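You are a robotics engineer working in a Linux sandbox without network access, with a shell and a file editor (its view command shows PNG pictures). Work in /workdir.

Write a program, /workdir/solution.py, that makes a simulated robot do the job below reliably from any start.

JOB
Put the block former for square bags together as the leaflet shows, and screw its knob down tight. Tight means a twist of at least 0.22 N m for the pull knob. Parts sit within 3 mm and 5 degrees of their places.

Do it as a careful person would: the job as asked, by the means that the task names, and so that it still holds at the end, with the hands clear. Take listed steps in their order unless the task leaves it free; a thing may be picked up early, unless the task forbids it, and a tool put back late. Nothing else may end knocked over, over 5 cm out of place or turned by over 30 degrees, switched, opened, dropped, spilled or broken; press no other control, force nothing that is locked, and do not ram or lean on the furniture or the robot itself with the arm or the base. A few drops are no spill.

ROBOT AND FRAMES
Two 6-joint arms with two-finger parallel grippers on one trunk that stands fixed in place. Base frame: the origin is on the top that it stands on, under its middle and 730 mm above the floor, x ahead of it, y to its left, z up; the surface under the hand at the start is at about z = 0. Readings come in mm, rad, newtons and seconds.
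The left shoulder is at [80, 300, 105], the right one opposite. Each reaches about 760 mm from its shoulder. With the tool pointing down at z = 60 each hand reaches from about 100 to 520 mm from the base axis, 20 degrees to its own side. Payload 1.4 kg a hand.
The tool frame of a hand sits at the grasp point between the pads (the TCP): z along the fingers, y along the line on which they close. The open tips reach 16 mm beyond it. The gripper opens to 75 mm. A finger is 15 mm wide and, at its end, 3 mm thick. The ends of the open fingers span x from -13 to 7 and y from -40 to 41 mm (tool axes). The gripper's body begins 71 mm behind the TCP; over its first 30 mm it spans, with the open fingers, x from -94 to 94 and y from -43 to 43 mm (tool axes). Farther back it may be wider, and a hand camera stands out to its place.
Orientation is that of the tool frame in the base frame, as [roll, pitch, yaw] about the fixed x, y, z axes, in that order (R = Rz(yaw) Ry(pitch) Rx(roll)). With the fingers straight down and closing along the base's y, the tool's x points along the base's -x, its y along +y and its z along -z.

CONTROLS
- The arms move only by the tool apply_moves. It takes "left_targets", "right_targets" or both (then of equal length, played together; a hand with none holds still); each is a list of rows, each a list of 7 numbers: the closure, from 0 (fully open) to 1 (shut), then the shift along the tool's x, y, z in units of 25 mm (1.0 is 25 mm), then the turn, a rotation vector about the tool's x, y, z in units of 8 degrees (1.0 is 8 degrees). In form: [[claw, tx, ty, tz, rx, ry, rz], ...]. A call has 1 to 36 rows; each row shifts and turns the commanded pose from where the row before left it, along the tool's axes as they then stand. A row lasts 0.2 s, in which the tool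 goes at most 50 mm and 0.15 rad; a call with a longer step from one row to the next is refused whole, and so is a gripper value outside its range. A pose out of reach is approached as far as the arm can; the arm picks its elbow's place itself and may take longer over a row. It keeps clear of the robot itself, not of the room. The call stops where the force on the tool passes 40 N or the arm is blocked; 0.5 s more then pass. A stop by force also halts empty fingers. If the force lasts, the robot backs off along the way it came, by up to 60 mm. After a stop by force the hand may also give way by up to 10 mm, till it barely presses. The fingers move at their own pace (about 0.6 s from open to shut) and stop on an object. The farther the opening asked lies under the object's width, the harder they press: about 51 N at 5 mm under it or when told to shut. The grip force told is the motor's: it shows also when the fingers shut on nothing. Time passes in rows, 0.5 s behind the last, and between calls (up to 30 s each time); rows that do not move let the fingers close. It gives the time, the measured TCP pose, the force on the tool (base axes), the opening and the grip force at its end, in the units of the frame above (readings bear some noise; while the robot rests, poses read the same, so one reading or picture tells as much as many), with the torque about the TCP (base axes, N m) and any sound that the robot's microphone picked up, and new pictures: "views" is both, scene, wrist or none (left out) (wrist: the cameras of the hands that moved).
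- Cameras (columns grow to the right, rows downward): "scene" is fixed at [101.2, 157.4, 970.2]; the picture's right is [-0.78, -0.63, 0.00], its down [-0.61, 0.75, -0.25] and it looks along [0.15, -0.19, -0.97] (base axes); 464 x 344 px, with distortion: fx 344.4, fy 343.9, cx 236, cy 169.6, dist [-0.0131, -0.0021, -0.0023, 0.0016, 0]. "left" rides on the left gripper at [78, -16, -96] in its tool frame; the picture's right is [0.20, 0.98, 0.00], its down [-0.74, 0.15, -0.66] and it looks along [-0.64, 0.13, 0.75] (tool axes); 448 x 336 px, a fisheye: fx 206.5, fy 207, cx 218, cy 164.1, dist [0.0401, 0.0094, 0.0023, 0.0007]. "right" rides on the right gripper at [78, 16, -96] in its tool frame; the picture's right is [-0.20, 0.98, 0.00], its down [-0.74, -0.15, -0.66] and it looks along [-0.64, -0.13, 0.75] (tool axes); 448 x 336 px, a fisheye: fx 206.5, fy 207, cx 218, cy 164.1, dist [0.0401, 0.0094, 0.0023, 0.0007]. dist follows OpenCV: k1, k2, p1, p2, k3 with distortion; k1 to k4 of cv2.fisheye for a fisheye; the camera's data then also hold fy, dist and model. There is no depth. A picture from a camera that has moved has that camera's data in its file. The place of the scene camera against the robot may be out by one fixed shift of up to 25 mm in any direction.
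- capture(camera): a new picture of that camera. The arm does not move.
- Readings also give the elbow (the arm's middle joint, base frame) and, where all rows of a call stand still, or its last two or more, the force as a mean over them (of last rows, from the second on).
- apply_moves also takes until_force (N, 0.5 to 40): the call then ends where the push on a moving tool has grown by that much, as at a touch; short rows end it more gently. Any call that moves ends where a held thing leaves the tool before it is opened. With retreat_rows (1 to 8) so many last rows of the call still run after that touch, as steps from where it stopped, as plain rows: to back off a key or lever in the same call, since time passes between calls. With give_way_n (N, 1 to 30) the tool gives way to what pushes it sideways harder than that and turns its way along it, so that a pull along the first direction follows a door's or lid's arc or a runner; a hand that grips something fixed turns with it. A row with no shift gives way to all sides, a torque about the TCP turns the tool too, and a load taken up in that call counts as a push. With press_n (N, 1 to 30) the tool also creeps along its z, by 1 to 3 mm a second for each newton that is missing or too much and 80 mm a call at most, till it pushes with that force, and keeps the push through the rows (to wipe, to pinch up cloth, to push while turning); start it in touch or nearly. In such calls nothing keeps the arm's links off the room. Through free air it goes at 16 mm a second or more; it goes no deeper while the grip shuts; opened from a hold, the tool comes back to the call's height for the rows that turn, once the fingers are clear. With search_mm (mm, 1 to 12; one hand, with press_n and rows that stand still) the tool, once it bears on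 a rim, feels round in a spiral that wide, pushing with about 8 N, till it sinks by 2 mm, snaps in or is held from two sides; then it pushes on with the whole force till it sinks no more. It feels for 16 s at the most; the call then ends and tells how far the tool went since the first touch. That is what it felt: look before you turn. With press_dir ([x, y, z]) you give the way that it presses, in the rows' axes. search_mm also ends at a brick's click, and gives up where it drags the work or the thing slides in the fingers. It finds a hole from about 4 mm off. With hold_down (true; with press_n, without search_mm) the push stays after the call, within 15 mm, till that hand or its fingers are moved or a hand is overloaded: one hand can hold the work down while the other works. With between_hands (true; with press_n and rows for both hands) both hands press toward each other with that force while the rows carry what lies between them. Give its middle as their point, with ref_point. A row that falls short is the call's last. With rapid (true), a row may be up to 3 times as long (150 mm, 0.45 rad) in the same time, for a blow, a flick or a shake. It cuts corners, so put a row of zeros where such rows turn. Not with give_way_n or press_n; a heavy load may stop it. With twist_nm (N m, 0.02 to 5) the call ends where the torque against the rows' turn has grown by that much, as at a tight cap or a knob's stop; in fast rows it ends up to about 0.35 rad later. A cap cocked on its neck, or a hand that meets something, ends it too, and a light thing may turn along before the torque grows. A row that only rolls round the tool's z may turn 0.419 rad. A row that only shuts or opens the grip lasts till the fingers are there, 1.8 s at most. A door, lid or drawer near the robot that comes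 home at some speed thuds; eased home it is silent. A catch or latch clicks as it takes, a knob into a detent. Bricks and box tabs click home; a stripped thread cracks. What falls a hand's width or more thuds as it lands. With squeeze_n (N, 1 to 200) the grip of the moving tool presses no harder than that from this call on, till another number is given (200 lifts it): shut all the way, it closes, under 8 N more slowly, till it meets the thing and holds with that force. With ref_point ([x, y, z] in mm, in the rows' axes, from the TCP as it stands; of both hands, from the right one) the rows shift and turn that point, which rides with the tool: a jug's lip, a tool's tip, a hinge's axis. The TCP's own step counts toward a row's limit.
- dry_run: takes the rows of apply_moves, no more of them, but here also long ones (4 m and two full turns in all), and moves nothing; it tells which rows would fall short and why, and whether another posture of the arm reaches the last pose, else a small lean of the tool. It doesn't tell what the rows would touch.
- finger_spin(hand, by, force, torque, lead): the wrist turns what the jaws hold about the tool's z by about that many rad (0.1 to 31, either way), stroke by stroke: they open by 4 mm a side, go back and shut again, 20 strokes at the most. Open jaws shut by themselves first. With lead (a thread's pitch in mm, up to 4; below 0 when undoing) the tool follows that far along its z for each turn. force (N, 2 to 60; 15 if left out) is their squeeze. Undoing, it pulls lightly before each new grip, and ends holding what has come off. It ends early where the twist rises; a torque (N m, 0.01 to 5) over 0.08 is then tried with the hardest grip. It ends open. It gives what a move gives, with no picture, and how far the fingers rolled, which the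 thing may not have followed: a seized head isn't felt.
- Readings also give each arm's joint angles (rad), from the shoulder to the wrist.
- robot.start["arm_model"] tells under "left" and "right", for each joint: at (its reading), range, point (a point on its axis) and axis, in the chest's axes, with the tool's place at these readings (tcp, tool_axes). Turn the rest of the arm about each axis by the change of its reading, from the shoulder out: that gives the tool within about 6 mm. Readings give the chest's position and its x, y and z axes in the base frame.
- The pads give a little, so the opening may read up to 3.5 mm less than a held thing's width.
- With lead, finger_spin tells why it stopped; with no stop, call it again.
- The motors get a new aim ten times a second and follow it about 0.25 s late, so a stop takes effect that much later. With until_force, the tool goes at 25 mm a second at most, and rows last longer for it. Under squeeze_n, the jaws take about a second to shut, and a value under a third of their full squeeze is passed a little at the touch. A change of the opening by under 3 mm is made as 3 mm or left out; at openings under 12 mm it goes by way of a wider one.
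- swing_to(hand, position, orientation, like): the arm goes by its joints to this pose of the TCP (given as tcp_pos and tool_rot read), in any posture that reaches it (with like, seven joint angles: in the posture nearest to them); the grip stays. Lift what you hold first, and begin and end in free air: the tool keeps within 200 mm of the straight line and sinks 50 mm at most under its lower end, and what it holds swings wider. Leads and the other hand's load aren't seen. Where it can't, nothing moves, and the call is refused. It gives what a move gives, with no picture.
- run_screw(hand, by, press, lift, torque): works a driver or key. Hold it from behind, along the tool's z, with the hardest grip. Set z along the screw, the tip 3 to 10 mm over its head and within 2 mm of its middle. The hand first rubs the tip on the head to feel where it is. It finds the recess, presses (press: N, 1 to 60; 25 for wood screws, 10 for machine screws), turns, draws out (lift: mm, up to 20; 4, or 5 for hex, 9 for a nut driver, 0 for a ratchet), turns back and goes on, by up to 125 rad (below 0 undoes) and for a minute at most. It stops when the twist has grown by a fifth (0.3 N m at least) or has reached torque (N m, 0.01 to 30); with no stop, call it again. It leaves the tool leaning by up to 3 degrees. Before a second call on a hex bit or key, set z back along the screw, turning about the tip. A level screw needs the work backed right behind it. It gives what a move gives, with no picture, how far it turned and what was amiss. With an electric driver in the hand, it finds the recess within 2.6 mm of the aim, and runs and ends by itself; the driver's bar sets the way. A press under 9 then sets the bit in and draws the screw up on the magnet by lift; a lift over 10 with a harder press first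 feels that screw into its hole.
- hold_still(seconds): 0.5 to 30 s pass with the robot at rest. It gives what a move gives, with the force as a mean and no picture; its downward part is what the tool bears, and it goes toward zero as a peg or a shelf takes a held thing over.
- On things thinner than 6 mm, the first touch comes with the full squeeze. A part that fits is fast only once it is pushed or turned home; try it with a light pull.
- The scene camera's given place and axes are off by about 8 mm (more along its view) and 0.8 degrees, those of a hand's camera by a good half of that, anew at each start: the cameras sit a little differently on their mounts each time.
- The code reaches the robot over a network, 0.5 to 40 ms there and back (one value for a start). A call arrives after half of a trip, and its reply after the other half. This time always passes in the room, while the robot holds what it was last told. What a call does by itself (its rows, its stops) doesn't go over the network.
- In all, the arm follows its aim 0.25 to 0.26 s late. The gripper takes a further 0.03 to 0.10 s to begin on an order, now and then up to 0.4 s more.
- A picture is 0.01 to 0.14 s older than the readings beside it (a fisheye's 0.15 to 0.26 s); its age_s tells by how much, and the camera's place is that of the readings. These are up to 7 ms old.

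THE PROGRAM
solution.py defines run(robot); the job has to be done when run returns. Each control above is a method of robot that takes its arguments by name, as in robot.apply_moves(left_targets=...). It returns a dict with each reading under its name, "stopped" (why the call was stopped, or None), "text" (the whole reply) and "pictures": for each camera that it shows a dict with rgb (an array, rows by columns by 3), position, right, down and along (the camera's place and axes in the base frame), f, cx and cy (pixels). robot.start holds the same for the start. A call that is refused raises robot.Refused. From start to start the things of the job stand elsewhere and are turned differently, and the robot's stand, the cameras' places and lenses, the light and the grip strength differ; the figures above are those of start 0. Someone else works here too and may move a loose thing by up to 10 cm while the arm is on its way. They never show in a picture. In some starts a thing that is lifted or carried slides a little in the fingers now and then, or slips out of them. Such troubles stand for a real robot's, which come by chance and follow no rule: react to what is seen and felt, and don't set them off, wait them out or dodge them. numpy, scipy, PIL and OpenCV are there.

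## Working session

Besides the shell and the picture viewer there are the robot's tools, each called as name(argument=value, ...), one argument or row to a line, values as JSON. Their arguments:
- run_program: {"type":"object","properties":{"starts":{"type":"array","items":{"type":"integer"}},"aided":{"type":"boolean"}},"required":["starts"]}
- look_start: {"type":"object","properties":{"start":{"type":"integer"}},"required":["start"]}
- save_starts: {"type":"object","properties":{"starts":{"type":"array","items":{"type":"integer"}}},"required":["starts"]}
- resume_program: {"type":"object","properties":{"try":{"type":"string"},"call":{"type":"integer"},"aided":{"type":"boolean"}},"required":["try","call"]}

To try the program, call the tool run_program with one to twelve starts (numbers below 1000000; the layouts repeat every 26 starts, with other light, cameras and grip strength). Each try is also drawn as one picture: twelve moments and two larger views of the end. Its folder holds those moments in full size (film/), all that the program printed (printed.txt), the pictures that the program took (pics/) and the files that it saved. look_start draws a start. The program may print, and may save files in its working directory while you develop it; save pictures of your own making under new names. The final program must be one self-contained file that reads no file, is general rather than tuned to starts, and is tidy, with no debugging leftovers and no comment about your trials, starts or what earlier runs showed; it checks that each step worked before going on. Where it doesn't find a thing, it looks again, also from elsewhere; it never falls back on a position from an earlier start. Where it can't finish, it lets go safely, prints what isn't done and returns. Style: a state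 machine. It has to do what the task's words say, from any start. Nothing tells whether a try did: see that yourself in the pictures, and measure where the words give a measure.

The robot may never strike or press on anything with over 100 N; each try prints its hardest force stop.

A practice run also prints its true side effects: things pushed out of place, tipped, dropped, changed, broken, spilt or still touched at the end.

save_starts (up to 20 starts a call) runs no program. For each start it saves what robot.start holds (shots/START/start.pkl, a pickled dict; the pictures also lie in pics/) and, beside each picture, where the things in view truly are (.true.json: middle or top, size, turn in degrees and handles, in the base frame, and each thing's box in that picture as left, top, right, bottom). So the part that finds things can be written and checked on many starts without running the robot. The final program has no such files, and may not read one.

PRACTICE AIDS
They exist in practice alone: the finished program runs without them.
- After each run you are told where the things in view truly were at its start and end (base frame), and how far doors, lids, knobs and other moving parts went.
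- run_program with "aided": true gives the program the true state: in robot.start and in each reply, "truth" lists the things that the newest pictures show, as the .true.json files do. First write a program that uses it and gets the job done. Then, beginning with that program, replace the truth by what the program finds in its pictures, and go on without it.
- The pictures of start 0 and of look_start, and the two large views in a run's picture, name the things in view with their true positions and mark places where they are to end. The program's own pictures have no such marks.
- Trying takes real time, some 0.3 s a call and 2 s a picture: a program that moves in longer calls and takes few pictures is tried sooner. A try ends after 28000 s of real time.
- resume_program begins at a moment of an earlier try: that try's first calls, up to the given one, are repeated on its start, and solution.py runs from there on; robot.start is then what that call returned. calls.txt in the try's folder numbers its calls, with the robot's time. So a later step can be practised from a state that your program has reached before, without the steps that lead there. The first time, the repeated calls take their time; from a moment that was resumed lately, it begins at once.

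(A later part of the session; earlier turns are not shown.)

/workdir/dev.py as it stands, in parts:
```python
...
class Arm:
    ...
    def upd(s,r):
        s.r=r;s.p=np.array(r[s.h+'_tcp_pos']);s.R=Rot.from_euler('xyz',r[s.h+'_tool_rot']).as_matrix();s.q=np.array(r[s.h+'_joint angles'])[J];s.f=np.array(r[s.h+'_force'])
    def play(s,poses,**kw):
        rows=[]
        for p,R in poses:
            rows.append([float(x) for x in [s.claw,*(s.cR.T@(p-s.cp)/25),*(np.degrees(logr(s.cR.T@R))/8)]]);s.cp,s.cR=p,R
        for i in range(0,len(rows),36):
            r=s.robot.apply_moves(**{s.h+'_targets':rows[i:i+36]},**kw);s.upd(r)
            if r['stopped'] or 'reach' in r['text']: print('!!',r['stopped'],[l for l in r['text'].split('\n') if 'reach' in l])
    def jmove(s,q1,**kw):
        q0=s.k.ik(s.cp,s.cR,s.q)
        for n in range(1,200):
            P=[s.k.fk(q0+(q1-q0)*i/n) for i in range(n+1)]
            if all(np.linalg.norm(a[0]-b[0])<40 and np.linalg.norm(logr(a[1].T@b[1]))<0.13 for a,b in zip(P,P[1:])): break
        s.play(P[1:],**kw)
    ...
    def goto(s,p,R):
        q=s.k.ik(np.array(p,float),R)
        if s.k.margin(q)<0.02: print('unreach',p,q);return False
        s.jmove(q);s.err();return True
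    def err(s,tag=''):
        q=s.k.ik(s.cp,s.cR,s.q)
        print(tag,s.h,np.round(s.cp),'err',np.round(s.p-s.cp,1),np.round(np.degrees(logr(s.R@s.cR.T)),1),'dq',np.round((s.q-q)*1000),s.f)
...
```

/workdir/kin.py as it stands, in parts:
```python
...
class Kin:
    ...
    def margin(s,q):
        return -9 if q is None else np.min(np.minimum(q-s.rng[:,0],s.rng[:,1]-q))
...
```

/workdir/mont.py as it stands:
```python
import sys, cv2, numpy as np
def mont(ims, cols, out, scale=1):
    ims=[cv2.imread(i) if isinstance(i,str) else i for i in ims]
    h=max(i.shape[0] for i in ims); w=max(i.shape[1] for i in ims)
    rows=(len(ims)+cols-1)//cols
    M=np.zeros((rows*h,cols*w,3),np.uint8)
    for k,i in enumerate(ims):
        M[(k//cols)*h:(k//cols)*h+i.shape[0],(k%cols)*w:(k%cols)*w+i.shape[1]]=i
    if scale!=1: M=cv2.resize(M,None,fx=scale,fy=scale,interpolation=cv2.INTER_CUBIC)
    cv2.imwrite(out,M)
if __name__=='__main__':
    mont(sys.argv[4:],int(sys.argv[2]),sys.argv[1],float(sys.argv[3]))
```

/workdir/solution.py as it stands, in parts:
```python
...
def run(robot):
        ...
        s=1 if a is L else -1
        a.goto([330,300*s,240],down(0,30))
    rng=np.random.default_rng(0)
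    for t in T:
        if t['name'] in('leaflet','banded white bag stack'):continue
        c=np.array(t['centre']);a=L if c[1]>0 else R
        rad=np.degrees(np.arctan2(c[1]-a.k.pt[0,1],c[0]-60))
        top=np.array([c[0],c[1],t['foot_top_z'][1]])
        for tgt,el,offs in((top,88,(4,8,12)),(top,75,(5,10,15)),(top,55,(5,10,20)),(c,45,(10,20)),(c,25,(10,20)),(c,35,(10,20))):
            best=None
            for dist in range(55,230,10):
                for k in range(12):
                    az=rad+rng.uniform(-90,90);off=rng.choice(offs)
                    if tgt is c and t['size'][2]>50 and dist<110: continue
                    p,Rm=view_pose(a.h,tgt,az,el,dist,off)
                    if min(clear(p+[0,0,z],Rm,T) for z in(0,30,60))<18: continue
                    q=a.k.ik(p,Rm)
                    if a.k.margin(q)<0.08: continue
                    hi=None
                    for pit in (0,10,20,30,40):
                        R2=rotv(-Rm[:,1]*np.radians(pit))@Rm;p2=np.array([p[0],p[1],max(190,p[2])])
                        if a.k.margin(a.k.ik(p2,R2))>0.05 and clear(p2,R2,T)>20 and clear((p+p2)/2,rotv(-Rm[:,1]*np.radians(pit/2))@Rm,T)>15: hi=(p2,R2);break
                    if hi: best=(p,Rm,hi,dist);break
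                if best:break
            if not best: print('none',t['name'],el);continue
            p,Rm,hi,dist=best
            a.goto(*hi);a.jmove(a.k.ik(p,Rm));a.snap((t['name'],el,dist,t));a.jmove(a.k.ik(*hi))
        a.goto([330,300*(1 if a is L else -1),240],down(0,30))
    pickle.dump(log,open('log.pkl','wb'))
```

View /workdir/tmp/a.png

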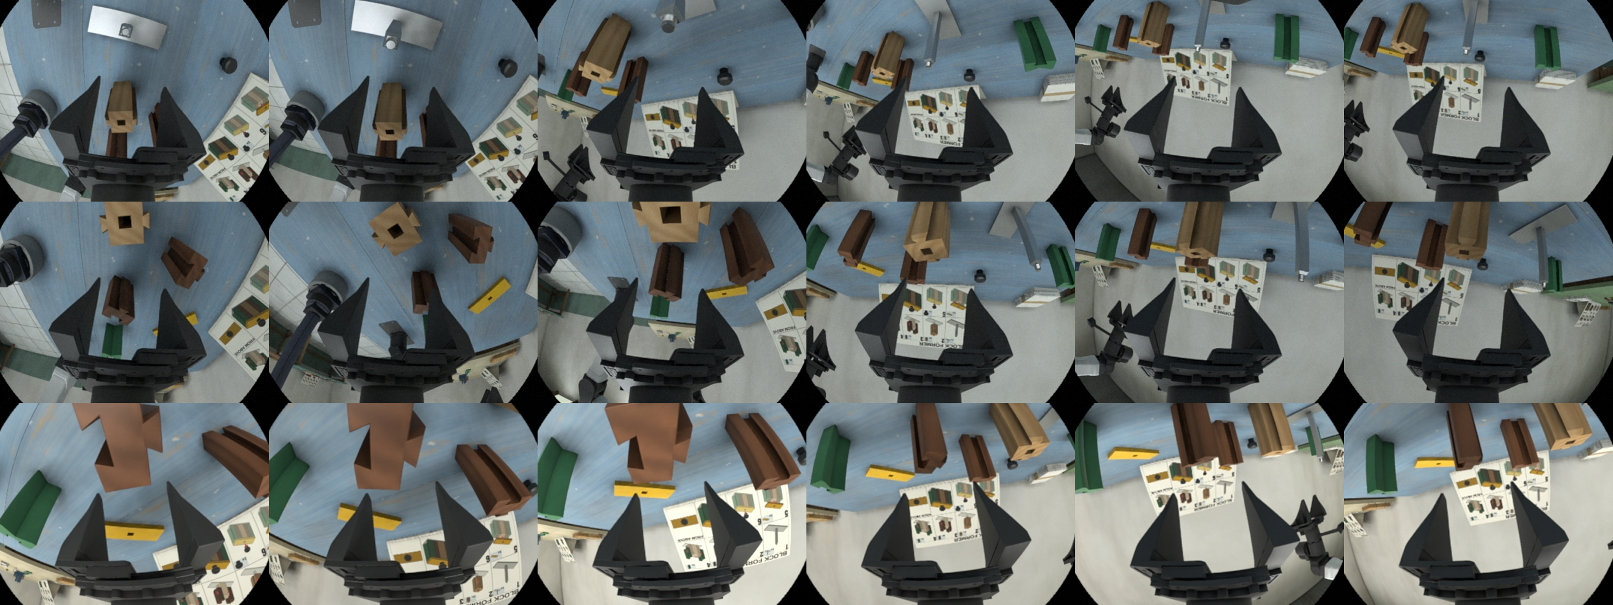

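```bash
cd /workdir; python3 - <<'E'
s=open('dev.py').read()
s=s.replace("""if r['stopped'] or 'reach' in r['text']: print('!!',r['stopped'],[l for l in r['text'].split('\\n') if 'reach' in l])""","""if r['stopped'] or 'reach' in r['text']:
                print('!!',r['stopped'],[l for l in r['text'].split('\\n') if 'reach' in l]);s.cp,s.cR=s.p.copy(),s.R.copy()
                try: s.upd(s.robot.swing_to(hand=s.h,position=r[s.h+'_tcp_pos'],orientation=r[s.h+'_tool_rot']))
                except s.robot.Refused as e: print(e)
                s.err('resync');return""")
open('dev.py','w').write(s)
s=open('solution.py').read()
s=s.replace("((top,88,(4,8,12)),(top,75,(5,10,15)),(top,55,(5,10,20)),(c,45,(10,20)),(c,25,(10,20)),(c,35,(10,20)))","((top,80,(17,20)),(top,70,(20,24)),(top,55,(20,26)),(c,50,(26,32)),(c,35,(26,32)),(c,20,(26,32)))")
s=s.replace("rad+rng.uniform(-90,90)","rad+rng.uniform(-70,70)").replace("if a.k.margin(q)<0.08: continue","if a.k.margin(q)<0.08 or np.linalg.norm(p[:2]-a.k.pt[0,:2])<190: continue")
s=s.replace("a.goto(*hi);","a.goto(*hi);")
open('solution.py','w').write(s)
E
```

```text
(no output)
```

run_program(
  starts=[7],
  aided=true,
)

```text
start 7: the program ran to its end; ended at 226 s after 200 calls; force stops 0; side effects: none; picture: runs/007_start7/film.png
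truly, at the start (base frame, mm): former sole middle [468.0, -24.0, 63.0], turned -80.0 degrees; core block middle [208.0, 310.0, 50.0], turned 36.0 degrees; filler block middle [278.0, 200.0, 50.0], turned -82.0 degrees; gusset block middle [331.0, -170.0, 50.0], turned 162.0 degrees; filler block middle [297.0, -75.0, 50.0], turned 6.0 degrees; gusset block middle [167.0, -16.0, 50.0], turned 28.0 degrees; cover plate middle [236.0, -224.0, 6.0], turned 64.0 degrees; pull knob middle [350.0, 60.0, 18.0], turned 111.0 degrees; banded white bag stack middle [660.0, 510.0, 19.0], turned 2.0 degrees; leaflet middle [636.0, -9.0, 133.0], turned -88.0 degrees
truly, at the end (base frame, mm): former sole middle [468.0, -24.0, 63.0], turned -80.0 degrees; core block middle [208.0, 310.0, 50.0], turned 36.0 degrees; filler block middle [278.0, 200.0, 50.0], turned -82.0 degrees; gusset block middle [331.0, -170.0, 50.0], turned 162.0 degrees; filler block middle [297.0, -75.0, 50.0], turned 6.0 degrees; gusset block middle [167.0, -16.0, 50.0], turned 28.0 degrees; cover plate middle [236.0, -224.0, 6.0], turned 64.0 degrees; pull knob middle [350.0, 60.0, 18.0], turned 111.0 degrees; banded white bag stack middle [660.0, 510.0, 19.0], turned 2.0 degrees; leaflet middle [636.0, -9.0, 133.0], turned -88.0 degrees
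right [ 261. -114.  190.] err [-0.3 -1.1 -0.6] [-0.8  1.   2. ] dq [ -6.  13. -12.  17. -17. -37.] [3.3 3.  3.6]
 right [ 259. -116.  190.] err [-3.2 -2.6 -1.1] [-0.5  1.7 -0.3] dq [ -8.   9. -13.  32. -15.   7.] [2.9 1.1 4. ]
 right [ 330. -300.  240.] err [ 4.2 -0.7 -0.6] [-0.5 -1.2 -1. ] dq [  7.  -5.  16. -31.  19.  16.] [-3.6  0.8 -5.4]
 right [209.  25. 190.] err [ 0.1 -1.1  0.9] [0.7 0.2 0.6] dq [ -5. -14.  17. -13. -10. -13.] [-3.2 -6.7 -4.6]
 right [189.  34. 190.] err [ 2.6  0.2 -4.7] [-1.6  0.  -2. ] dq [ -2.  27. -15.  13.  17.  30.] [2.7 5.8 4.3]
 right [210.  29. 190.] err [-2.7  2.4 -6.1] [-1.2  0.8  2. ] dq [  6.  23.  -7.   9. -14. -26.] [2.8 6.2 4.6]
 right [184. -48. 190.] err [ 1.   5.9 -0.2] [-0.  -0.7 -1.6] dq [ 12.  16. -15. -11.  19.  34.] [2.1 4.2 3.1]
 right [146. -65. 190.] err [-0.7 -0.8  0.3] [-1.1  0.6  1.8] dq [ -5.  14. -14.  17. -17. -31.] [2.9 2.3 3.6]
 right [137. -60. 190.] err [-3.  -2.3 -1.2] [-1.8  1.3  1.7] dq [-10.  10. -15.  25. -38. -26.] [1.7 1.7 3.7]
 right [ 330. -300.  240.] err [ 1.1 -3.  -1.4] [-0.8 -0.9 -1.7] dq [  3. -12.  21. -26.  29.  23.] [-3.4  0.2 -4.7]
 right [ 263. -256.  190.] err [4.3 0.8 3.7] [ 0.7 -1.1  1.9] dq [ -8.  -1. -13. -14. -15. -36.] [ 0.8 -0.3  3.1]
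 right [ 253. -252.  190.] err [-1.4  1.6  1.9] [1.1 1.1 1.1] dq [-11.   7. -12.  11. -30. -27.] [ 1.8 -0.4  3.2]
 right [ 264. -225.  190.] err [-5.3 -4.5 -3.7] [-0.9  1.1 -2.5] dq [-4. -7. 19.  8. 17. 34.] [-3.1 -1.6 -3.8]
 right [ 245. -237.  190.] err [6.9 3.7 3.1] [-0.1 -1.3 -1.1] dq [ 13.  14. -20. -17.  17.  29.] [1.8 1.9 4. ]
 right [ 244. -243.  190.] err [-2.1 -2.5  1.2] [-1.1  1.  -2.2] dq [10.  3. -9. 11. 33. 43.] [1.2 2.9 3.8]
none cover plate 20
 right [ 330. -300.  240.] err [-5.9  3.4 -3.1] [0.1 1.2 2.1] dq [  7.  -7.  10.  14. -16. -26.] [-3.7  1.5 -4. ]
none pull knob 80
 left [377.  64. 190.] err [-0.5 -0.7  1.6] [-0.8 -0.3 -0.8] dq [ -1. -13.  14. -15. -13. -11.] [-6.1  4.8 -6.2]
 left [375.  72. 190.] err [-1.2 -3.   2.2] [-0.8 -0.7 -1.8] dq [  7. -13.  15. -20. -10. -24.] [-5.8  3.  -4.2]
 left [347.  81. 190.] err [ 0.9  1.3 -1.2] [0.9 0.6 2.4] dq [ -3.  21. -23.  21.  13.  35.] [ 5.2 -4.1  4.9]
 left [365.  89. 190.] err [-0.3  1.9 -5.9] [1.7 1.5 2. ] dq [ 5. 17. -4.  9. 23. 37.] [ 5.6 -4.1  3.4]
 left [299.  77. 190.] err [-2.2  1.1 -3.1] [ 1.5  1.8 -2. ] dq [ -8.  10. -10.  16. -27. -39.] [ 2.  -3.   3.6]
 left [330. 300. 240.] err [ 5.8  0.9 -5.1] [0.5 0.1 2.2] dq [ 10.  14.  12. -23.  31.  37.] [-0.3 -0.2 -4. ]
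```

```bash
cd /workdir; grep -c '!!' runs/007_start7/printed.txt; grep -A1 '!!' runs/007_start7/printed.txt | cut -c1-200; cat > cam.py <<'E'
import numpy as np, cv2
class Cam:
    def __init__(s,pic):
        s.f=np.array([pic['f'],pic.get('fy',pic['f'])]);s.c=np.array([pic['cx'],pic['cy']]);s.k=np.array(pic['dist']);s.fish=pic['model']=='fisheye'
        u,_,v=np.linalg.svd(np.array([pic['right'],pic['down'],pic['along']]).T);s.R=u@v;s.p=np.array(pic['position'],float);s.rgb=pic['rgb']
    def pc(s,X):
        r=np.maximum(np.hypot(X[...,0],X[...,1]),1e-9);t=np.arctan2(r,X[...,2]);t2=t*t;k=s.k
        td=t*(1+t2*(k[0]+t2*(k[1]+t2*(k[2]+t2*k[3]))))
        return X[...,:2]*(td/r)[...,None]*s.f+s.c
    def proj(s,W): return s.pc((np.asarray(W,float)-s.p)@s.R)
    def ray(s,uv):
        m=(np.asarray(uv,float)-s.c)/s.f;td=np.maximum(np.linalg.norm(m,axis=-1),1e-9);t=td.copy();k=s.k
        for i in range(8):
            t2=t*t;t=td/(1+t2*(k[0]+t2*(k[1]+t2*(k[2]+t2*k[3]))))
        return np.concatenate([m*(np.sin(t)/td)[...,None],np.cos(t)[...,None]],-1)
    def look(s,target,half,n=400):
        d=np.array(target)-s.p;D=np.linalg.norm(d);d=d/D;x=np.cross(d,[0,0,1]);x/=np.linalg.norm(x);y=np.cross(d,x)
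        g=np.linspace(-half,half,n);W=np.array(target)+g[None,:,None]*x+g[:,None,None]*y
        uv=s.proj(W).astype(np.float32);return cv2.remap(s.rgb[...,::-1].copy(),uv[...,0],uv[...,1],cv2.INTER_CUBIC)
E
python3 - <<'E'
import pickle,cv2,numpy as np
from mont import mont
from cam import Cam
L=pickle.load(open('runs/007_start7/log.pkl','rb'))
ims=[]
for i,e in enumerate(L):
    t=e['tag'][3];c=np.array(t['centre']);el=e['tag'][1]
    top=el>=55
    if top:c[2]=t['foot_top_z'][1]
    im=Cam(e['pic']).look(c,(45 if top else 75) if 'knob' not in t['name'] else 32,300)
    im=(255*(im/255.)**0.7).astype(np.uint8)
    cv2.putText(im,f"{i} {el} {e['tag'][2]}",(3,14),0,0.5,(0,0,255),1);ims.append(im)
print([(i,e['tag'][0][:4]) for i,e in enumerate(L)])
mont(ims[:18]+ims[-11:],6,'tmp/a.png',1)
E
```

```text
0
[(0, 'form'), (1, 'form'), (2, 'core'), (3, 'core'), (4, 'core'), (5, 'fill'), (6, 'fill'), (7, 'fill'), (8, 'fill'), (9, 'fill'), (10, 'guss'), (11, 'guss'), (12, 'guss'), (13, 'guss'), (14, 'guss'), (15, 'guss'), (16, 'fill'), (17, 'fill'), (18, 'fill'), (19, 'fill'), (20, 'fill'), (21, 'fill'), (22, 'guss'), (23, 'guss'), (24, 'guss'), (25, 'guss'), (26, 'guss'), (27, 'guss'), (28, 'cove'), (29, 'cove'), (30, 'cove'), (31, 'cove'), (32, 'cove'), (33, 'pull'), (34, 'pull'), (35, 'pull'), (36, 'pull'), (37, 'pull')]
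```

View /workdir/tmp/a.png

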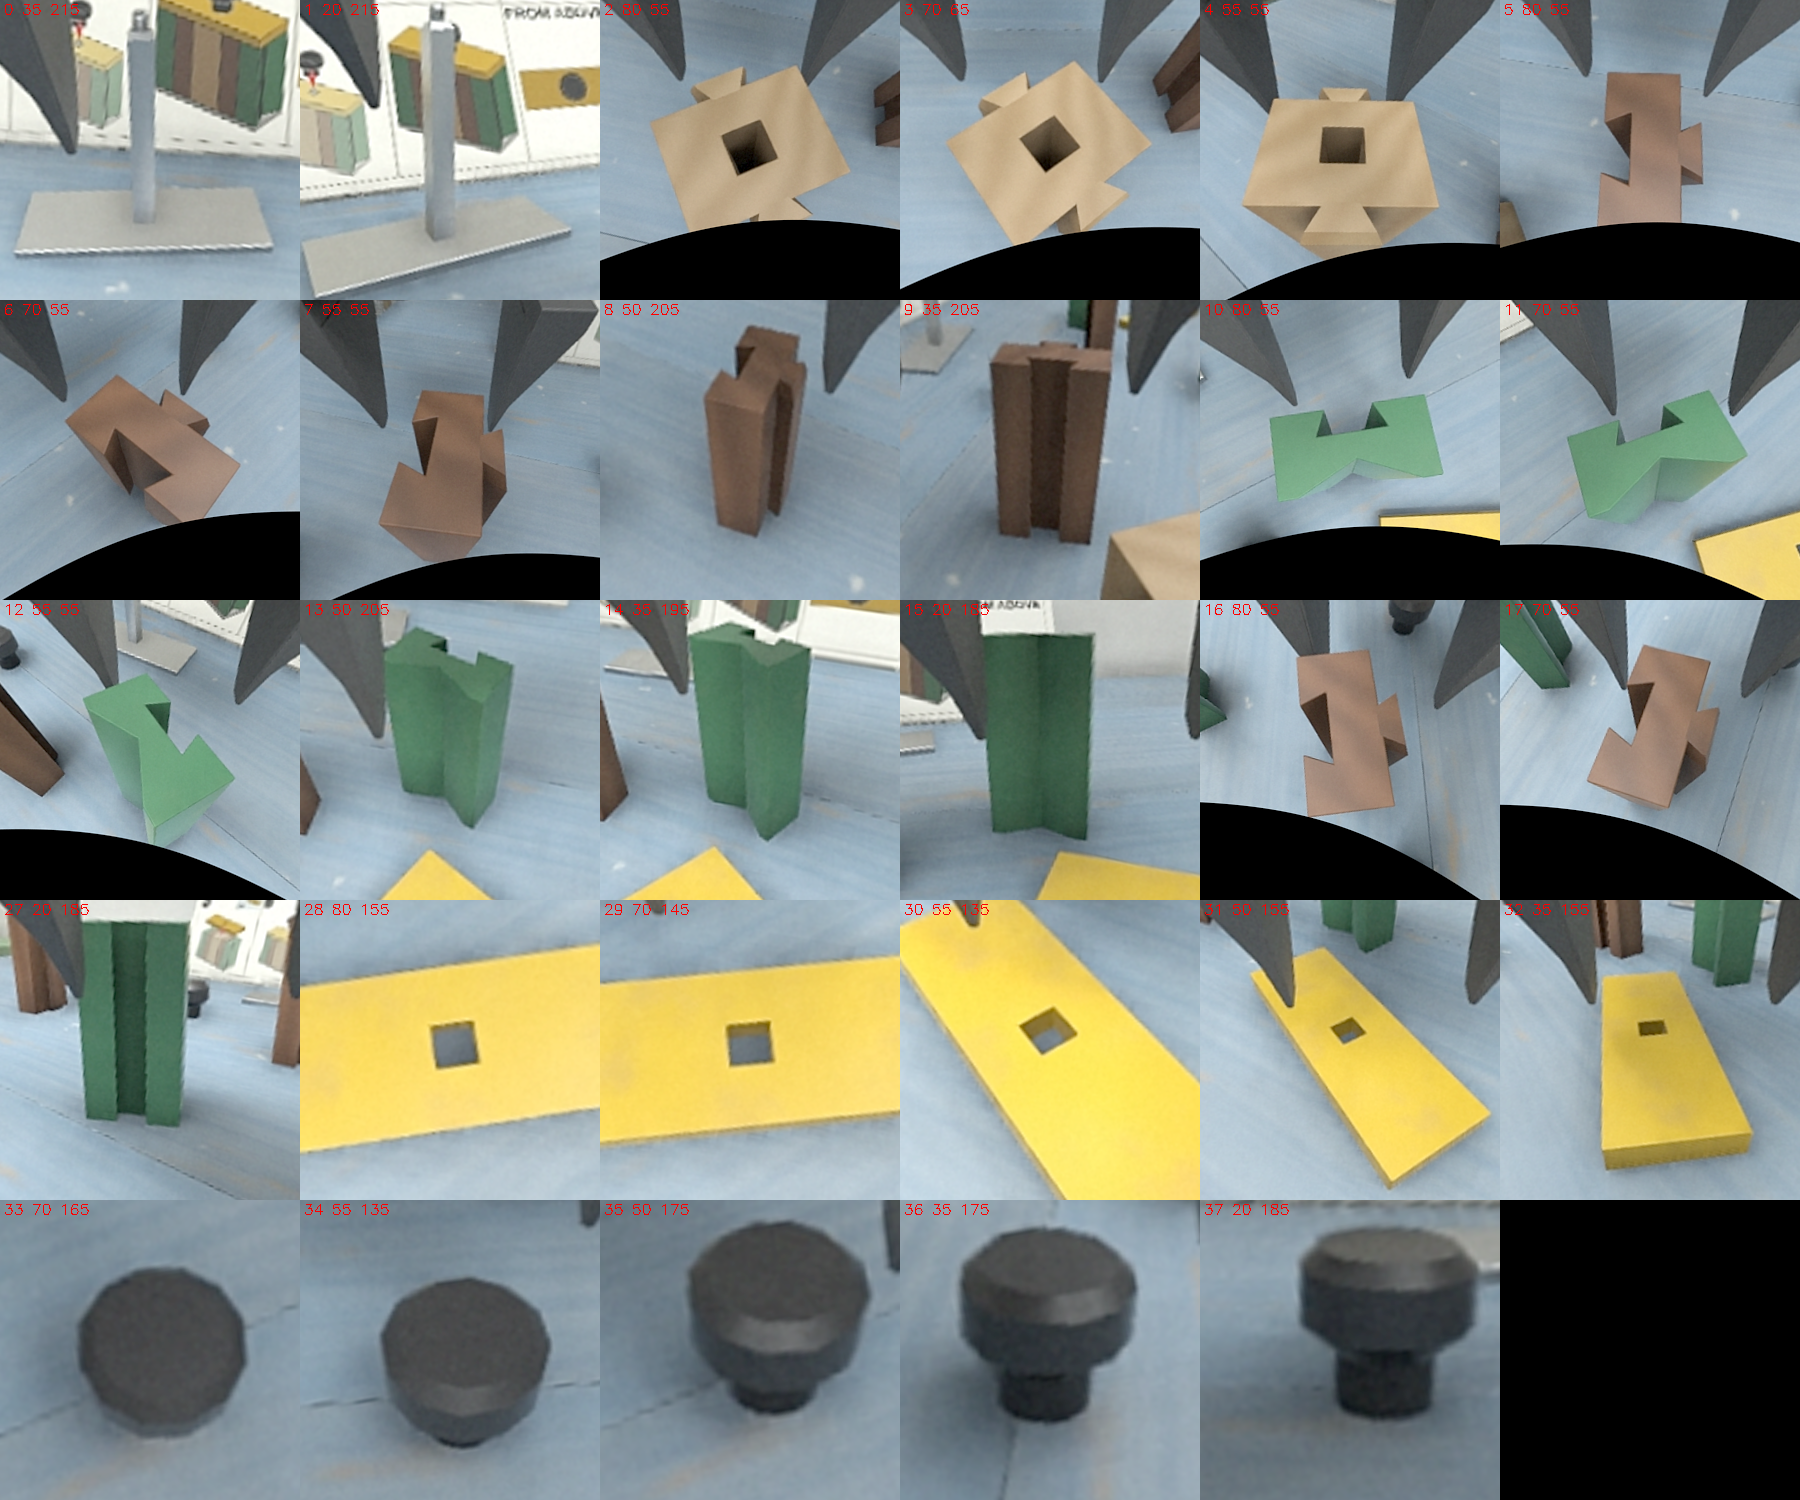

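```bash
cd /workdir; python3 - <<'E'
import pickle,cv2,numpy as np
from mont import mont
from cam import Cam
L=pickle.load(open('runs/007_start7/log.pkl','rb'));L6=pickle.load(open('runs/006_start13/log.pkl','rb'))
ims=[]
def add(e,half,dz=0):
    t=e['tag'][3];c=np.array(t['centre']);c[2]=t['foot_top_z'][1]+dz
    im=Cam(e['pic']).look(c,half,440);im=(255*(im/255.)**0.7).astype(np.uint8);ims.append(im)
for i in (3,4,6,7,17,18):add(L[i],36)
add(L[19],40,-10);add(L6[0],16,-5);add(L6[1],18,-8);add(L6[2],20,-8);add(L6[3],25,-10);add(L[1],25,-10)
mont(ims,4,'tmp/a.png',1)
E
```

```text
(no output)
```

View /workdir/tmp/a.png

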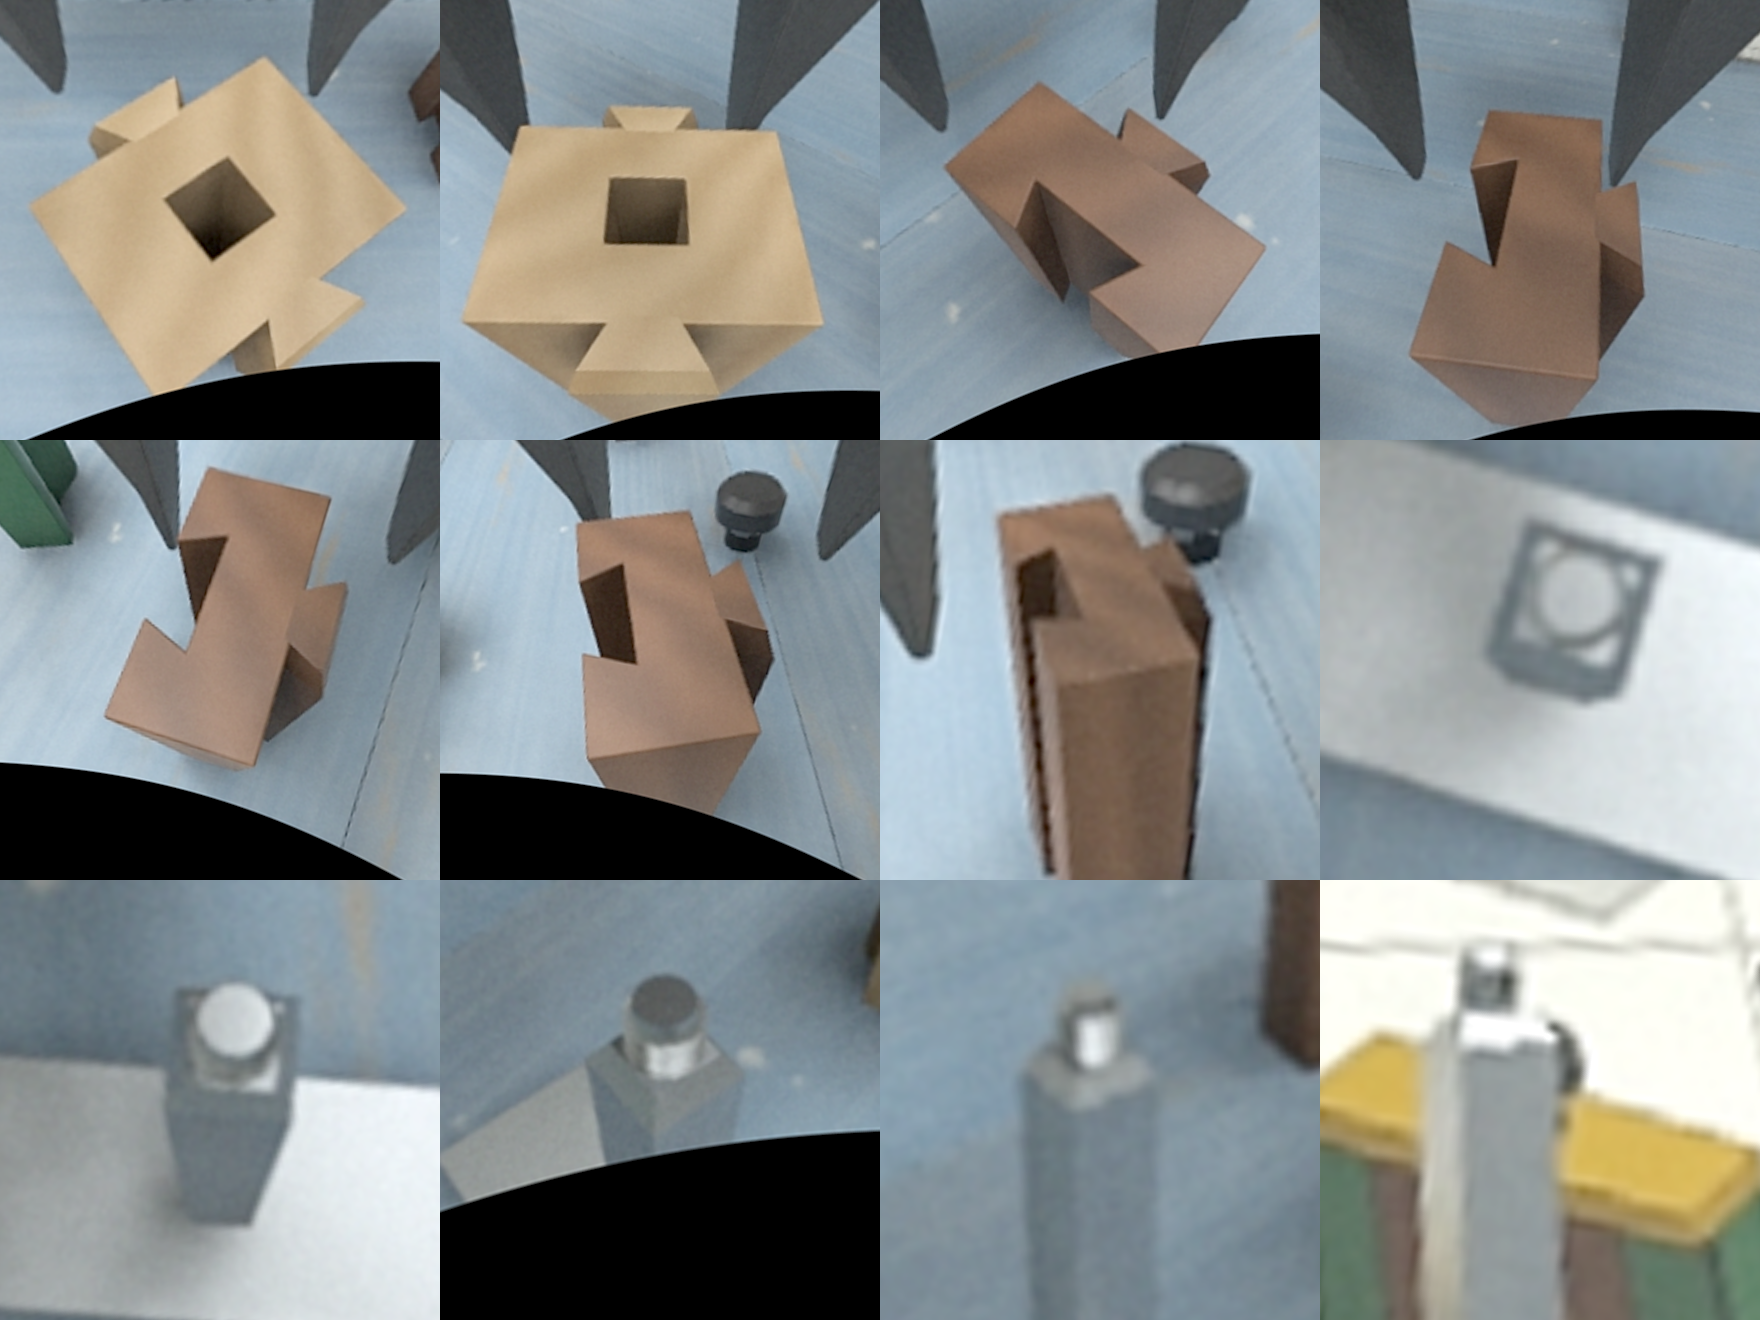

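```bash
mkdir -p /workdir/src; cd /workdir; cat > src/a_geometry.py <<'E'
import itertools

import cv2
import numpy as np
from scipy.optimize import least_squares
from scipy.spatial import ConvexHull
from scipy.spatial.transform import Rotation

# ----------------------------------------------------------------------------
# Rigid poses, as 4 x 4 matrices in mm
# ----------------------------------------------------------------------------
DEG = np.pi / 180
UP = np.array([0.0, 0.0, 1.0])


def rotation(vector):
    angle = np.sqrt(vector[0] ** 2 + vector[1] ** 2 + vector[2] ** 2)
    if angle < 1e-12:
        return np.eye(3)
    x, y, z = np.asarray(vector) / angle
    cross = np.array([[0, -z, y], [z, 0, -x], [-y, x, 0]])
    return np.eye(3) + np.sin(angle) * cross + (1 - np.cos(angle)) * cross @ cross


def rotation_vector(matrix):
    axis = 0.5 * np.array([matrix[2, 1] - matrix[1, 2], matrix[0, 2] - matrix[2, 0],
                           matrix[1, 0] - matrix[0, 1]])
    sine, cosine = np.sqrt(axis @ axis), 0.5 * (np.trace(matrix) - 1)
    if cosine < -0.99:
        return Rotation.from_matrix(matrix).as_rotvec()
    return axis if sine < 1e-9 else axis * np.arctan2(sine, cosine) / sine


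def pose(position=(0, 0, 0), matrix=None):
    result = np.eye(4)
    result[:3, 3] = position
    if matrix is not None:
        result[:3, :3] = matrix
    return result


def shift(x=0.0, y=0.0, z=0.0):
    return pose((x, y, z))


def turn(x=0.0, y=0.0, z=0.0):
    return pose(matrix=rotation((x, y, z)))


def upright(x, y, yaw, z=0.0):
    return pose((x, y, z), rotation((0, 0, yaw)))


def inverse(frame):
    return pose(-frame[:3, :3].T @ frame[:3, 3], frame[:3, :3].T)


def carry(frame, points):
    return np.asarray(points) @ frame[:3, :3].T + frame[:3, 3]


def nudge(step):
    """The pose of a small step: three shifts, then a rotation vector."""
    return pose(step[:3], rotation(step[3:]))


def step_between(first, second):
    """The step, in the axes of the first pose, that leads to the second."""
    relative = inverse(first) @ second
    return np.r_[relative[:3, 3], rotation_vector(relative[:3, :3])]


def yaw_of(frame):
    return np.arctan2(frame[1, 0], frame[0, 0])


def wrap(angle, period=2 * np.pi):
    return (angle + period / 2) % period - period / 2


def length(vector):
    return float(np.linalg.norm(vector))
E
cat > src/b_shapes.py <<'E'
# ----------------------------------------------------------------------------
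# Shapes: convex pieces to hide things behind, and edges to match in pictures
# ----------------------------------------------------------------------------
class Shape:
    def __init__(self, pieces, edges=(), spacing=3.0):
        self.corners = [np.asarray(piece, float) for piece in pieces]
        self.planes = [np.unique(ConvexHull(c).equations.round(5), axis=0) for c in self.corners]
        every = np.vstack(self.corners)
        self.low, self.high = every.min(0), every.max(0)
        self.centre = (self.low + self.high) / 2
        self.radius = length(self.high - self.low) / 2
        self.edges = np.asarray(edges, float).reshape(-1, 2, 3)
        points, along, owner = [], [], []
        for index, (start, end) in enumerate(self.edges):
            size = length(end - start)
            count = max(1, round(size / spacing))
            for fraction in (np.arange(count) + 0.5) / count:
                points.append(start + fraction * (end - start))
                along.append((end - start) / size)
                owner.append(index)
        self.points, self.along, self.owner = np.array(points), np.array(along), np.array(owner)

    def entry(self, eye, rays, grow=0.0):
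        """Where each ray from the eye enters the shape, in ray lengths (inf: never)."""
        nearest = np.full(len(rays), np.inf)
        for planes in self.planes:
            gap = planes[:, :3] @ eye + planes[:, 3] - grow
            rate = rays @ planes[:, :3].T
            rate[np.abs(rate) < 1e-9] = 1e-9
            meet = -gap / rate
            enter = np.where(rate < 0, meet, 0).max(1)
            leave = np.where(rate > 0, meet, np.inf).min(1)
            nearest = np.where((enter < leave) & (enter < nearest), enter, nearest)
        return nearest


def at_height(outline, z):
    return [(x, y, z) for x, y in outline]


def prism(outline, bottom, top):
    return at_height(outline, bottom) + at_height(outline, top)


def loop(points, closed=True):
    return list(zip(points, points[1:] + points[:1] if closed else points[1:]))


def risers(outline, bottom, top):
    return list(zip(at_height(outline, bottom), at_height(outline, top)))


def rectangle(x0, x1, y0, y1):
    return [(x0, y0), (x1, y0), (x1, y1), (x0, y1)]


def square(half):
    return rectangle(-half, half, -half, half)


def circle(radius, sides=16):
    return [(radius * np.cos(a), radius * np.sin(a)) for a in np.arange(sides) * 2 * np.pi / sides]


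def mirrored(outline):
    return [(x, -y) for x, y in outline]


def prism_edges(outline, bottom, top):
    return loop(at_height(outline, bottom)) + loop(at_height(outline, top)) + risers(outline, bottom, top)


def pierced_slab(half_x, half_y, half_hole, bottom, top):
    """The pieces of a slab with a square hole through its middle."""
    return [prism(outline, bottom, top) for outline in (
        rectangle(-half_x, -half_hole, -half_y, half_y), rectangle(half_hole, half_x, -half_y, half_y),
        rectangle(-half_x, half_x, -half_y, -half_hole), rectangle(-half_x, half_x, half_hole, half_y))]
E
cat > shapes_dev.py <<'E'
exec(open('/workdir/src/a_geometry.py').read()+open('/workdir/src/b_shapes.py').read())
D=dict(core=19.,hole=6.6,tn=6.5,tw=10.5,td=8.,tn2=5.,tw2=9.,td2=7.5,tz=94.,tz2=99.9,fil=24.,gn=7.,gw=11.,gd=8.5,gus=26.,vd=8.,vw=23.,
       sole=69.6,sw=25.,st=3.,post=6.,pz=112.,post2=4.5,pz2=114.,stud=4.,chole=6.6,cov=69.6,cw=25.,ct=12.,H=100.,W=25.)
def tongue(face,side,d):
    full=[(face,-d['tn']),(face+side*d['td'],-d['tw']),(face+side*d['td'],d['tw']),(face,d['tn'])]
    tip=[(face,-d['tn2']),(face+side*d['td2'],-d['tw2']),(face+side*d['td2'],d['tw2']),(face,d['tn2'])]
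    piece=prism(full,0,d['tz'])+at_height(tip,d['tz2'])
    edges=risers(full,0,d['tz'])+loop(at_height(full,0),False)+loop(at_height(full,d['tz']),False)+loop(at_height(tip,d['tz2']),False)+list(zip(at_height(full,d['tz']),at_height(tip,d['tz2'])))
    return piece,edges
def parts(d):
    H,W=d['H'],d['W'];S={}
    c=d['core'];p1,e1=tongue(c,1,d);p2,e2=tongue(-c,-1,d)
    e=e1+e2+risers(rectangle(-c,c,-W,W),0,H)+loop(at_height(square(d['hole']),H))
    for z,n in((0,d['tn']),(H,d['tn2'])):
        side=[(c,n),(c,W),(-c,W),(-c,n)];e+=loop(at_height(side,z),False)+loop(at_height(mirrored(side),z),False)
    S['core']=(pierced_slab(c,W,d['hole'],0,H)+[p1,p2],e)
    a=-16.;b=a+d['fil'];g=a+d['gd'];p,e=tongue(b,1,d)
    cheek=[(a,d['gn']),(g,d['gw']),(g,W),(a,W)]
    for z,n in((0,d['tn']),(H,d['tn2'])):
        half=[(b,n),(b,W),(a,W),(a,d['gn']),(g,d['gw'])];e+=loop(at_height(half+mirrored(half)[::-1],z),False)
    e+=risers(half[1:]+mirrored(half[1:]),0,H)
    S['filler']=([p,prism(cheek,0,H),prism(mirrored(cheek),0,H),prism(rectangle(g,b,-W,W),0,H)],e)
    a=-13.;b=a+d['gus'];g=a+d['gd'];cheek=[(a,d['gn']),(g,d['gw']),(g,W),(a,W)]
    wing=[(g,0),(b-d['vd'],0),(b,d['vw']),(b,W),(g,W)]
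    half=[(b,d['vw']),(b,W),(a,W),(a,d['gn']),(g,d['gw'])]
    S['gusset']=([prism(o,0,H) for o in(cheek,mirrored(cheek),wing,mirrored(wing))],prism_edges([(b-d['vd'],0)]+half+mirrored(half)[::-1],0,H))
    r=rectangle(-d['cov'],d['cov'],-d['cw'],d['cw'])
    S['cover']=(pierced_slab(d['cov'],d['cw'],d['chole'],0,d['ct']),prism_edges(r,0,d['ct'])+loop(at_height(square(d['chole']),0))+loop(at_height(square(d['chole']),d['ct'])))
    r=rectangle(-d['sole'],d['sole'],-d['sw'],d['sw']);sq=square(d['post']);s2=square(d['post2'])
    S['sole']=([prism(r,0,d['st']),prism(sq,d['st'],d['pz'])+at_height(s2,d['pz2']),prism(circle(d['stud']),d['pz2'],125)],
               prism_edges(r,0,d['st'])+prism_edges(sq,d['st'],d['pz'])+loop(at_height(s2,d['pz2'])))
    return S
E
cat > src/d_vision.py <<'E'
# ----------------------------------------------------------------------------
# Pictures, and fitting a shape's edges to them
# ----------------------------------------------------------------------------
class Picture:
    def __init__(self, data):
        self.rgb = data['rgb'].astype(np.float32)
        self.height, self.width = self.rgb.shape[:2]
        self.focal = np.array([data['f'], data.get('fy', data['f'])])
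        self.middle = np.array([data['cx'], data['cy']])
        self.lens = np.array(data.get('dist', [0.0] * 5))
        self.fisheye = data.get('model') == 'fisheye'
        u, _, v = np.linalg.svd(np.array([data['right'], data['down'], data['along']]).T)
        self.told_pose = pose(data['position'], u @ v)
        unlit = (cv2.blur(self.rgb.max(2), (3, 3)) < 9).astype(np.uint8)
        rows, columns = np.indices(unlit.shape)
        unlit[np.hypot(columns - self.middle[0], rows - self.middle[1]) < 0.45 * self.width] = 0
        self.usable = cv2.erode(1 - unlit, np.ones((7, 7), np.uint8), borderValue=0) > 0

    def project(self, points):
        """Pixels of points given in the camera's frame."""
        k = self.lens
        if self.fisheye:
            aside = np.maximum(np.hypot(points[..., 0], points[..., 1]), 1e-9)
            angle = np.minimum(np.arctan2(aside, points[..., 2]), 1.7)
            a2 = angle * angle
            bent = angle * (1 + a2 * (k[0] + a2 * (k[1] + a2 * (k[2] + a2 * k[3]))))
            return points[..., :2] * (bent / aside)[..., None] * self.focal + self.middle
        flat = points[..., :2] / np.maximum(points[..., 2:], 1e-3)
        r2 = np.minimum((flat * flat).sum(-1, keepdims=True), 1.5)
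        return flat * (1 + r2 * (k[0] + r2 * k[1])) * self.focal + self.middle

    def rays(self, pixels):
        """Unit rays through pixels, in the camera's frame."""
        flat = (np.asarray(pixels, float) - self.middle) / self.focal
        bent = np.maximum(np.linalg.norm(flat, axis=-1), 1e-9)
        k, size = self.lens, bent
        for _ in range(8):
            a2 = size * size
            size = bent / (1 + a2 * (k[0] + a2 * (k[1] + self.fisheye * a2 * (k[2] + a2 * k[3]))))
        angle = size if self.fisheye else np.arctan(size)
        return np.concatenate([flat * (np.sin(angle) / bent)[..., None], np.cos(angle)[..., None]], -1)

    def inside(self, pixels):
        column, row = np.round(pixels[..., 0]).astype(int), np.round(pixels[..., 1]).astype(int)
        within = (column >= 0) & (column < self.width) & (row >= 0) & (row < self.height)
        return within & self.usable[np.clip(row, 0, self.height - 1), np.clip(column, 0, self.width - 1)]


def sample(image, pixels):
    grid = pixels.astype(np.float32).reshape(len(pixels), -1, 2)
    values = cv2.remap(image, grid[..., 0], grid[..., 1], cv2.INTER_LINEAR, borderMode=cv2.BORDER_REPLICATE)
    return values.reshape(pixels.shape[:-1] + image.shape[2:])


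def hit_distance(rays, bodies, grow=0.0):
    """How far rays from the camera go before they meet one of the (shape, pose) bodies."""
    nearest = np.full(len(rays), np.inf)
    for shape, frame in bodies:
        centre = carry(frame, shape.centre)
        size = np.linalg.norm(rays, axis=1)
        close = np.linalg.norm(np.cross(rays, centre), axis=1) < (shape.radius + grow + 1) * size
        if close.any():
            eye = -frame[:3, :3].T @ frame[:3, 3]
            nearest[close] = np.minimum(nearest[close], shape.entry(eye, rays[close] @ frame[:3, :3], grow))
    return nearest


class EdgeView:
    """The edge points of a shape that a camera sees, with their pixels and normals."""

    def __init__(self, picture, shape, frame, others=(), margin=1.0, apart=2.5):
        points = carry(frame, shape.points)
        pixels = picture.project(points)
        tangent = picture.project(points + 0.5 * shape.along @ frame[:3, :3].T) - pixels
        scale = np.linalg.norm(tangent, axis=1) / 0.5
        seen = picture.inside(pixels) & (scale > 0.15)
        seen[seen] = hit_distance(points[seen], [(shape, frame)], -0.12) > 1
        if len(others) and seen.any():
            seen[seen] = hit_distance(points[seen], others, margin) > 1
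        self.index = np.flatnonzero(seen)
        self.local, self.pixels = shape.points[seen], pixels[seen]
        self.tangent = tangent[seen] / (0.5 * scale[seen, None])
        self.normal = np.stack([-self.tangent[:, 1], self.tangent[:, 0]], 1)
        self.extent = np.minimum(3.0 * scale[seen], 4.0)
        offset = self.pixels[None] - self.pixels[:, None]
        across = np.abs((offset * self.normal[:, None]).sum(2))
        beside = np.abs((offset * self.tangent[:, None]).sum(2)) < 1.5 + 1.5 * scale[seen][None]
        owner = shape.owner[seen]
        rival = beside & (owner[None] != owner[:, None]) & (np.abs(self.tangent @ self.tangent.T) > 0.85)
        in_line = (across < 0.35) & (self.tangent @ self.tangent.T) ** 2 > 0.995
        self.room = np.where(rival & ~in_line, across, 99).min(1, initial=99)
        self.alone = self.room > apart


def find_steps(image, view, reach):
    """Offset along its normal, and strength, of the colour step nearest each edge point."""
    offsets = np.arange(-reach - 1.5, reach + 1.6, 0.5)
    lines = view.pixels[:, None] + offsets[None, :, None] * view.normal[:, None]
    profile = sum(sample(image, lines + side * view.tangent[:, None]) for side in (-1.0, 0.0, 1.0)) / 3
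    profile = profile.reshape(len(lines), len(offsets), -1)
    slope = np.linalg.norm(profile[:, 4:] + profile[:, 3:-1] - profile[:, 1:-3] - profile[:, :-4], axis=2) / 2
    where = offsets[3:-3]
    left, mid, right = slope[:, :-2], slope[:, 1:-1], slope[:, 2:]
    width = np.clip(0.5 * view.room, 1.0, 0.7 * reach)[:, None]
    merit = np.where((mid >= left) & (mid > right), mid * np.exp(-0.5 * (where / width) ** 2), 0)
    best = merit.argmax(1)
    pick = np.arange(len(best)), best
    bend = np.minimum(left[pick] - 2 * mid[pick] + right[pick], -1e-6)
    found = where[best] + 0.5 * np.clip(0.5 * (left[pick] - right[pick]) / bend, -1, 1)
    return found, np.where(merit[pick] > 0, mid[pick], 0)


def edge_slopes(picture, frame, local, normal):
    """How each edge pixel moves along its normal with a step of the shape, in the shape's axes."""
    points = carry(frame, local)
    pixels = picture.project(points)
    push = np.stack([((picture.project(points + 0.05 * axis) - pixels) * normal).sum(1) / 0.05
                     for axis in frame[:3, :3].T], 1)
    return np.hstack([push, np.cross(local, push)]), pixels
E
cat > meas.py <<'E'
import pickle,json
exec(open('/workdir/shapes_dev.py').read()+open('/workdir/src/d_vision.py').read())
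from mont import mont
NM={'former sole':'sole','core block':'core','filler block':'filler','gusset block':'gusset','cover plate':'cover','pull knob':'knob'}
def feat(pic):
    r=pic.rgb;y=r.mean(2,keepdims=True)
    return np.concatenate([y,1.5*(r-y)],2).astype(np.float32)
def fit(pic,shape,T,others=(),reaches=(12,8,5,3,2,2),prior=(10,10,10,.05,.05,.05)):
    F=feat(pic);T0=T;P=np.diag(1/np.array(prior)**2)
    for reach in reaches:
        v=EdgeView(pic,shape,T,others)
        if len(v.pixels)<15: return None
        off,st=find_steps(F,v,reach);tgt=v.pixels+off[:,None]*v.normal
        w0=st**2/(st**2+10**2)*np.where(v.alone,1,0.05)*v.extent/3
        for it in range(4):
            Jm,px=edge_slopes(pic,T,v.local,v.normal);r=((tgt-px)*v.normal).sum(1)
            c=max(0.35,reach/3/(1+it));w=w0/(1+(r/c)**2)/max(0.5,reach/4)**2
            H=Jm.T@(Jm*w[:,None]);T=T@nudge(np.linalg.solve(H+P,Jm.T@(w*r)+P@step_between(T,T0)))
    return T,v,tgt,w,r,H
def draw(pic,vs,sc=3,crop=True):
    im=cv2.resize((255*(pic.rgb[...,::-1]/255)**0.7).astype(np.uint8),None,fx=sc,fy=sc,interpolation=cv2.INTER_CUBIC)
    A=[]
    for px,ok in vs:
        for p,o in zip(px,ok):cv2.circle(im,tuple(int(round(x*16)) for x in((p+.5)*sc-.5)),20,(0,255,0) if o else (0,0,255),-1,cv2.LINE_AA,4)
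        A.append(px)
    if crop and A:
        A=np.vstack(A)*sc;c=(A.min(0)+A.max(0))/2;h=np.ptp(A,axis=0).max()/2+20
        im=cv2.resize(cv2.getRectSubPix(im,(int(2*h),int(2*h)),tuple(float(x) for x in c)),(300,300),interpolation=cv2.INTER_AREA)
    return im
if __name__=='__main__':
    L=pickle.load(open('runs/007_start7/log.pkl','rb'))+pickle.load(open('runs/006_start13/log.pkl','rb'))[:18]
    S={k:Shape(*v) for k,v in parts(D).items()};ims=[];out=[]
    for i,e in enumerate(L):
        t=e['tag'][3];n=NM[t['name']]
        if n=='knob':continue
        pic=Picture(e['pic']);best=None
        for fl in((0,np.pi) if n in('filler','gusset') else(0,)):
          T0=inverse(pic.told_pose)@upright(*t['centre'][:2],t['yaw']*DEG+fl)
          for dx in(-8,0,8):
            for dy in(-8,0,8):
                f=fit(pic,S[n],shift(dx,dy,0)@T0)
                if f is None:continue
                q=(f[3]>1).sum()/len(f[3])
                if best is None or q>best[0]:best=(q,f,fl,T0)
        if best is None:continue
        q,f,fl,T0=best;d=step_between(T0,f[0])
        print(i,e['h'],n,round(q,2),round(fl),len(f[3]),d[:3].round(1),(d[3:]/DEG).round(1))
        im=draw(pic,[(f[1].pixels,f[3]>1)]);cv2.putText(im,str(i),(3,14),0,.5,(0,255,255),1);ims.append(im);out.append((i,n,e,f[0],q))
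    pickle.dump(out,open('tmp/fits.pkl','wb'));mont(ims,8,'tmp/a.png',0.75)
E
python3 meas.py
```

```text
Traceback (most recent call last):
  File "/workdir/meas.py", line 41, in <module>
    f=fit(pic,S[n],shift(dx,dy,0)@T0)
  File "/workdir/meas.py", line 11, in fit
    v=EdgeView(pic,shape,T,others)
  File "<string>", line 122, in __init__
TypeError: ufunc 'bitwise_and' not supported for the input types, and the inputs could not be safely coerced to any supported types according to the casting rule ''safe''
```

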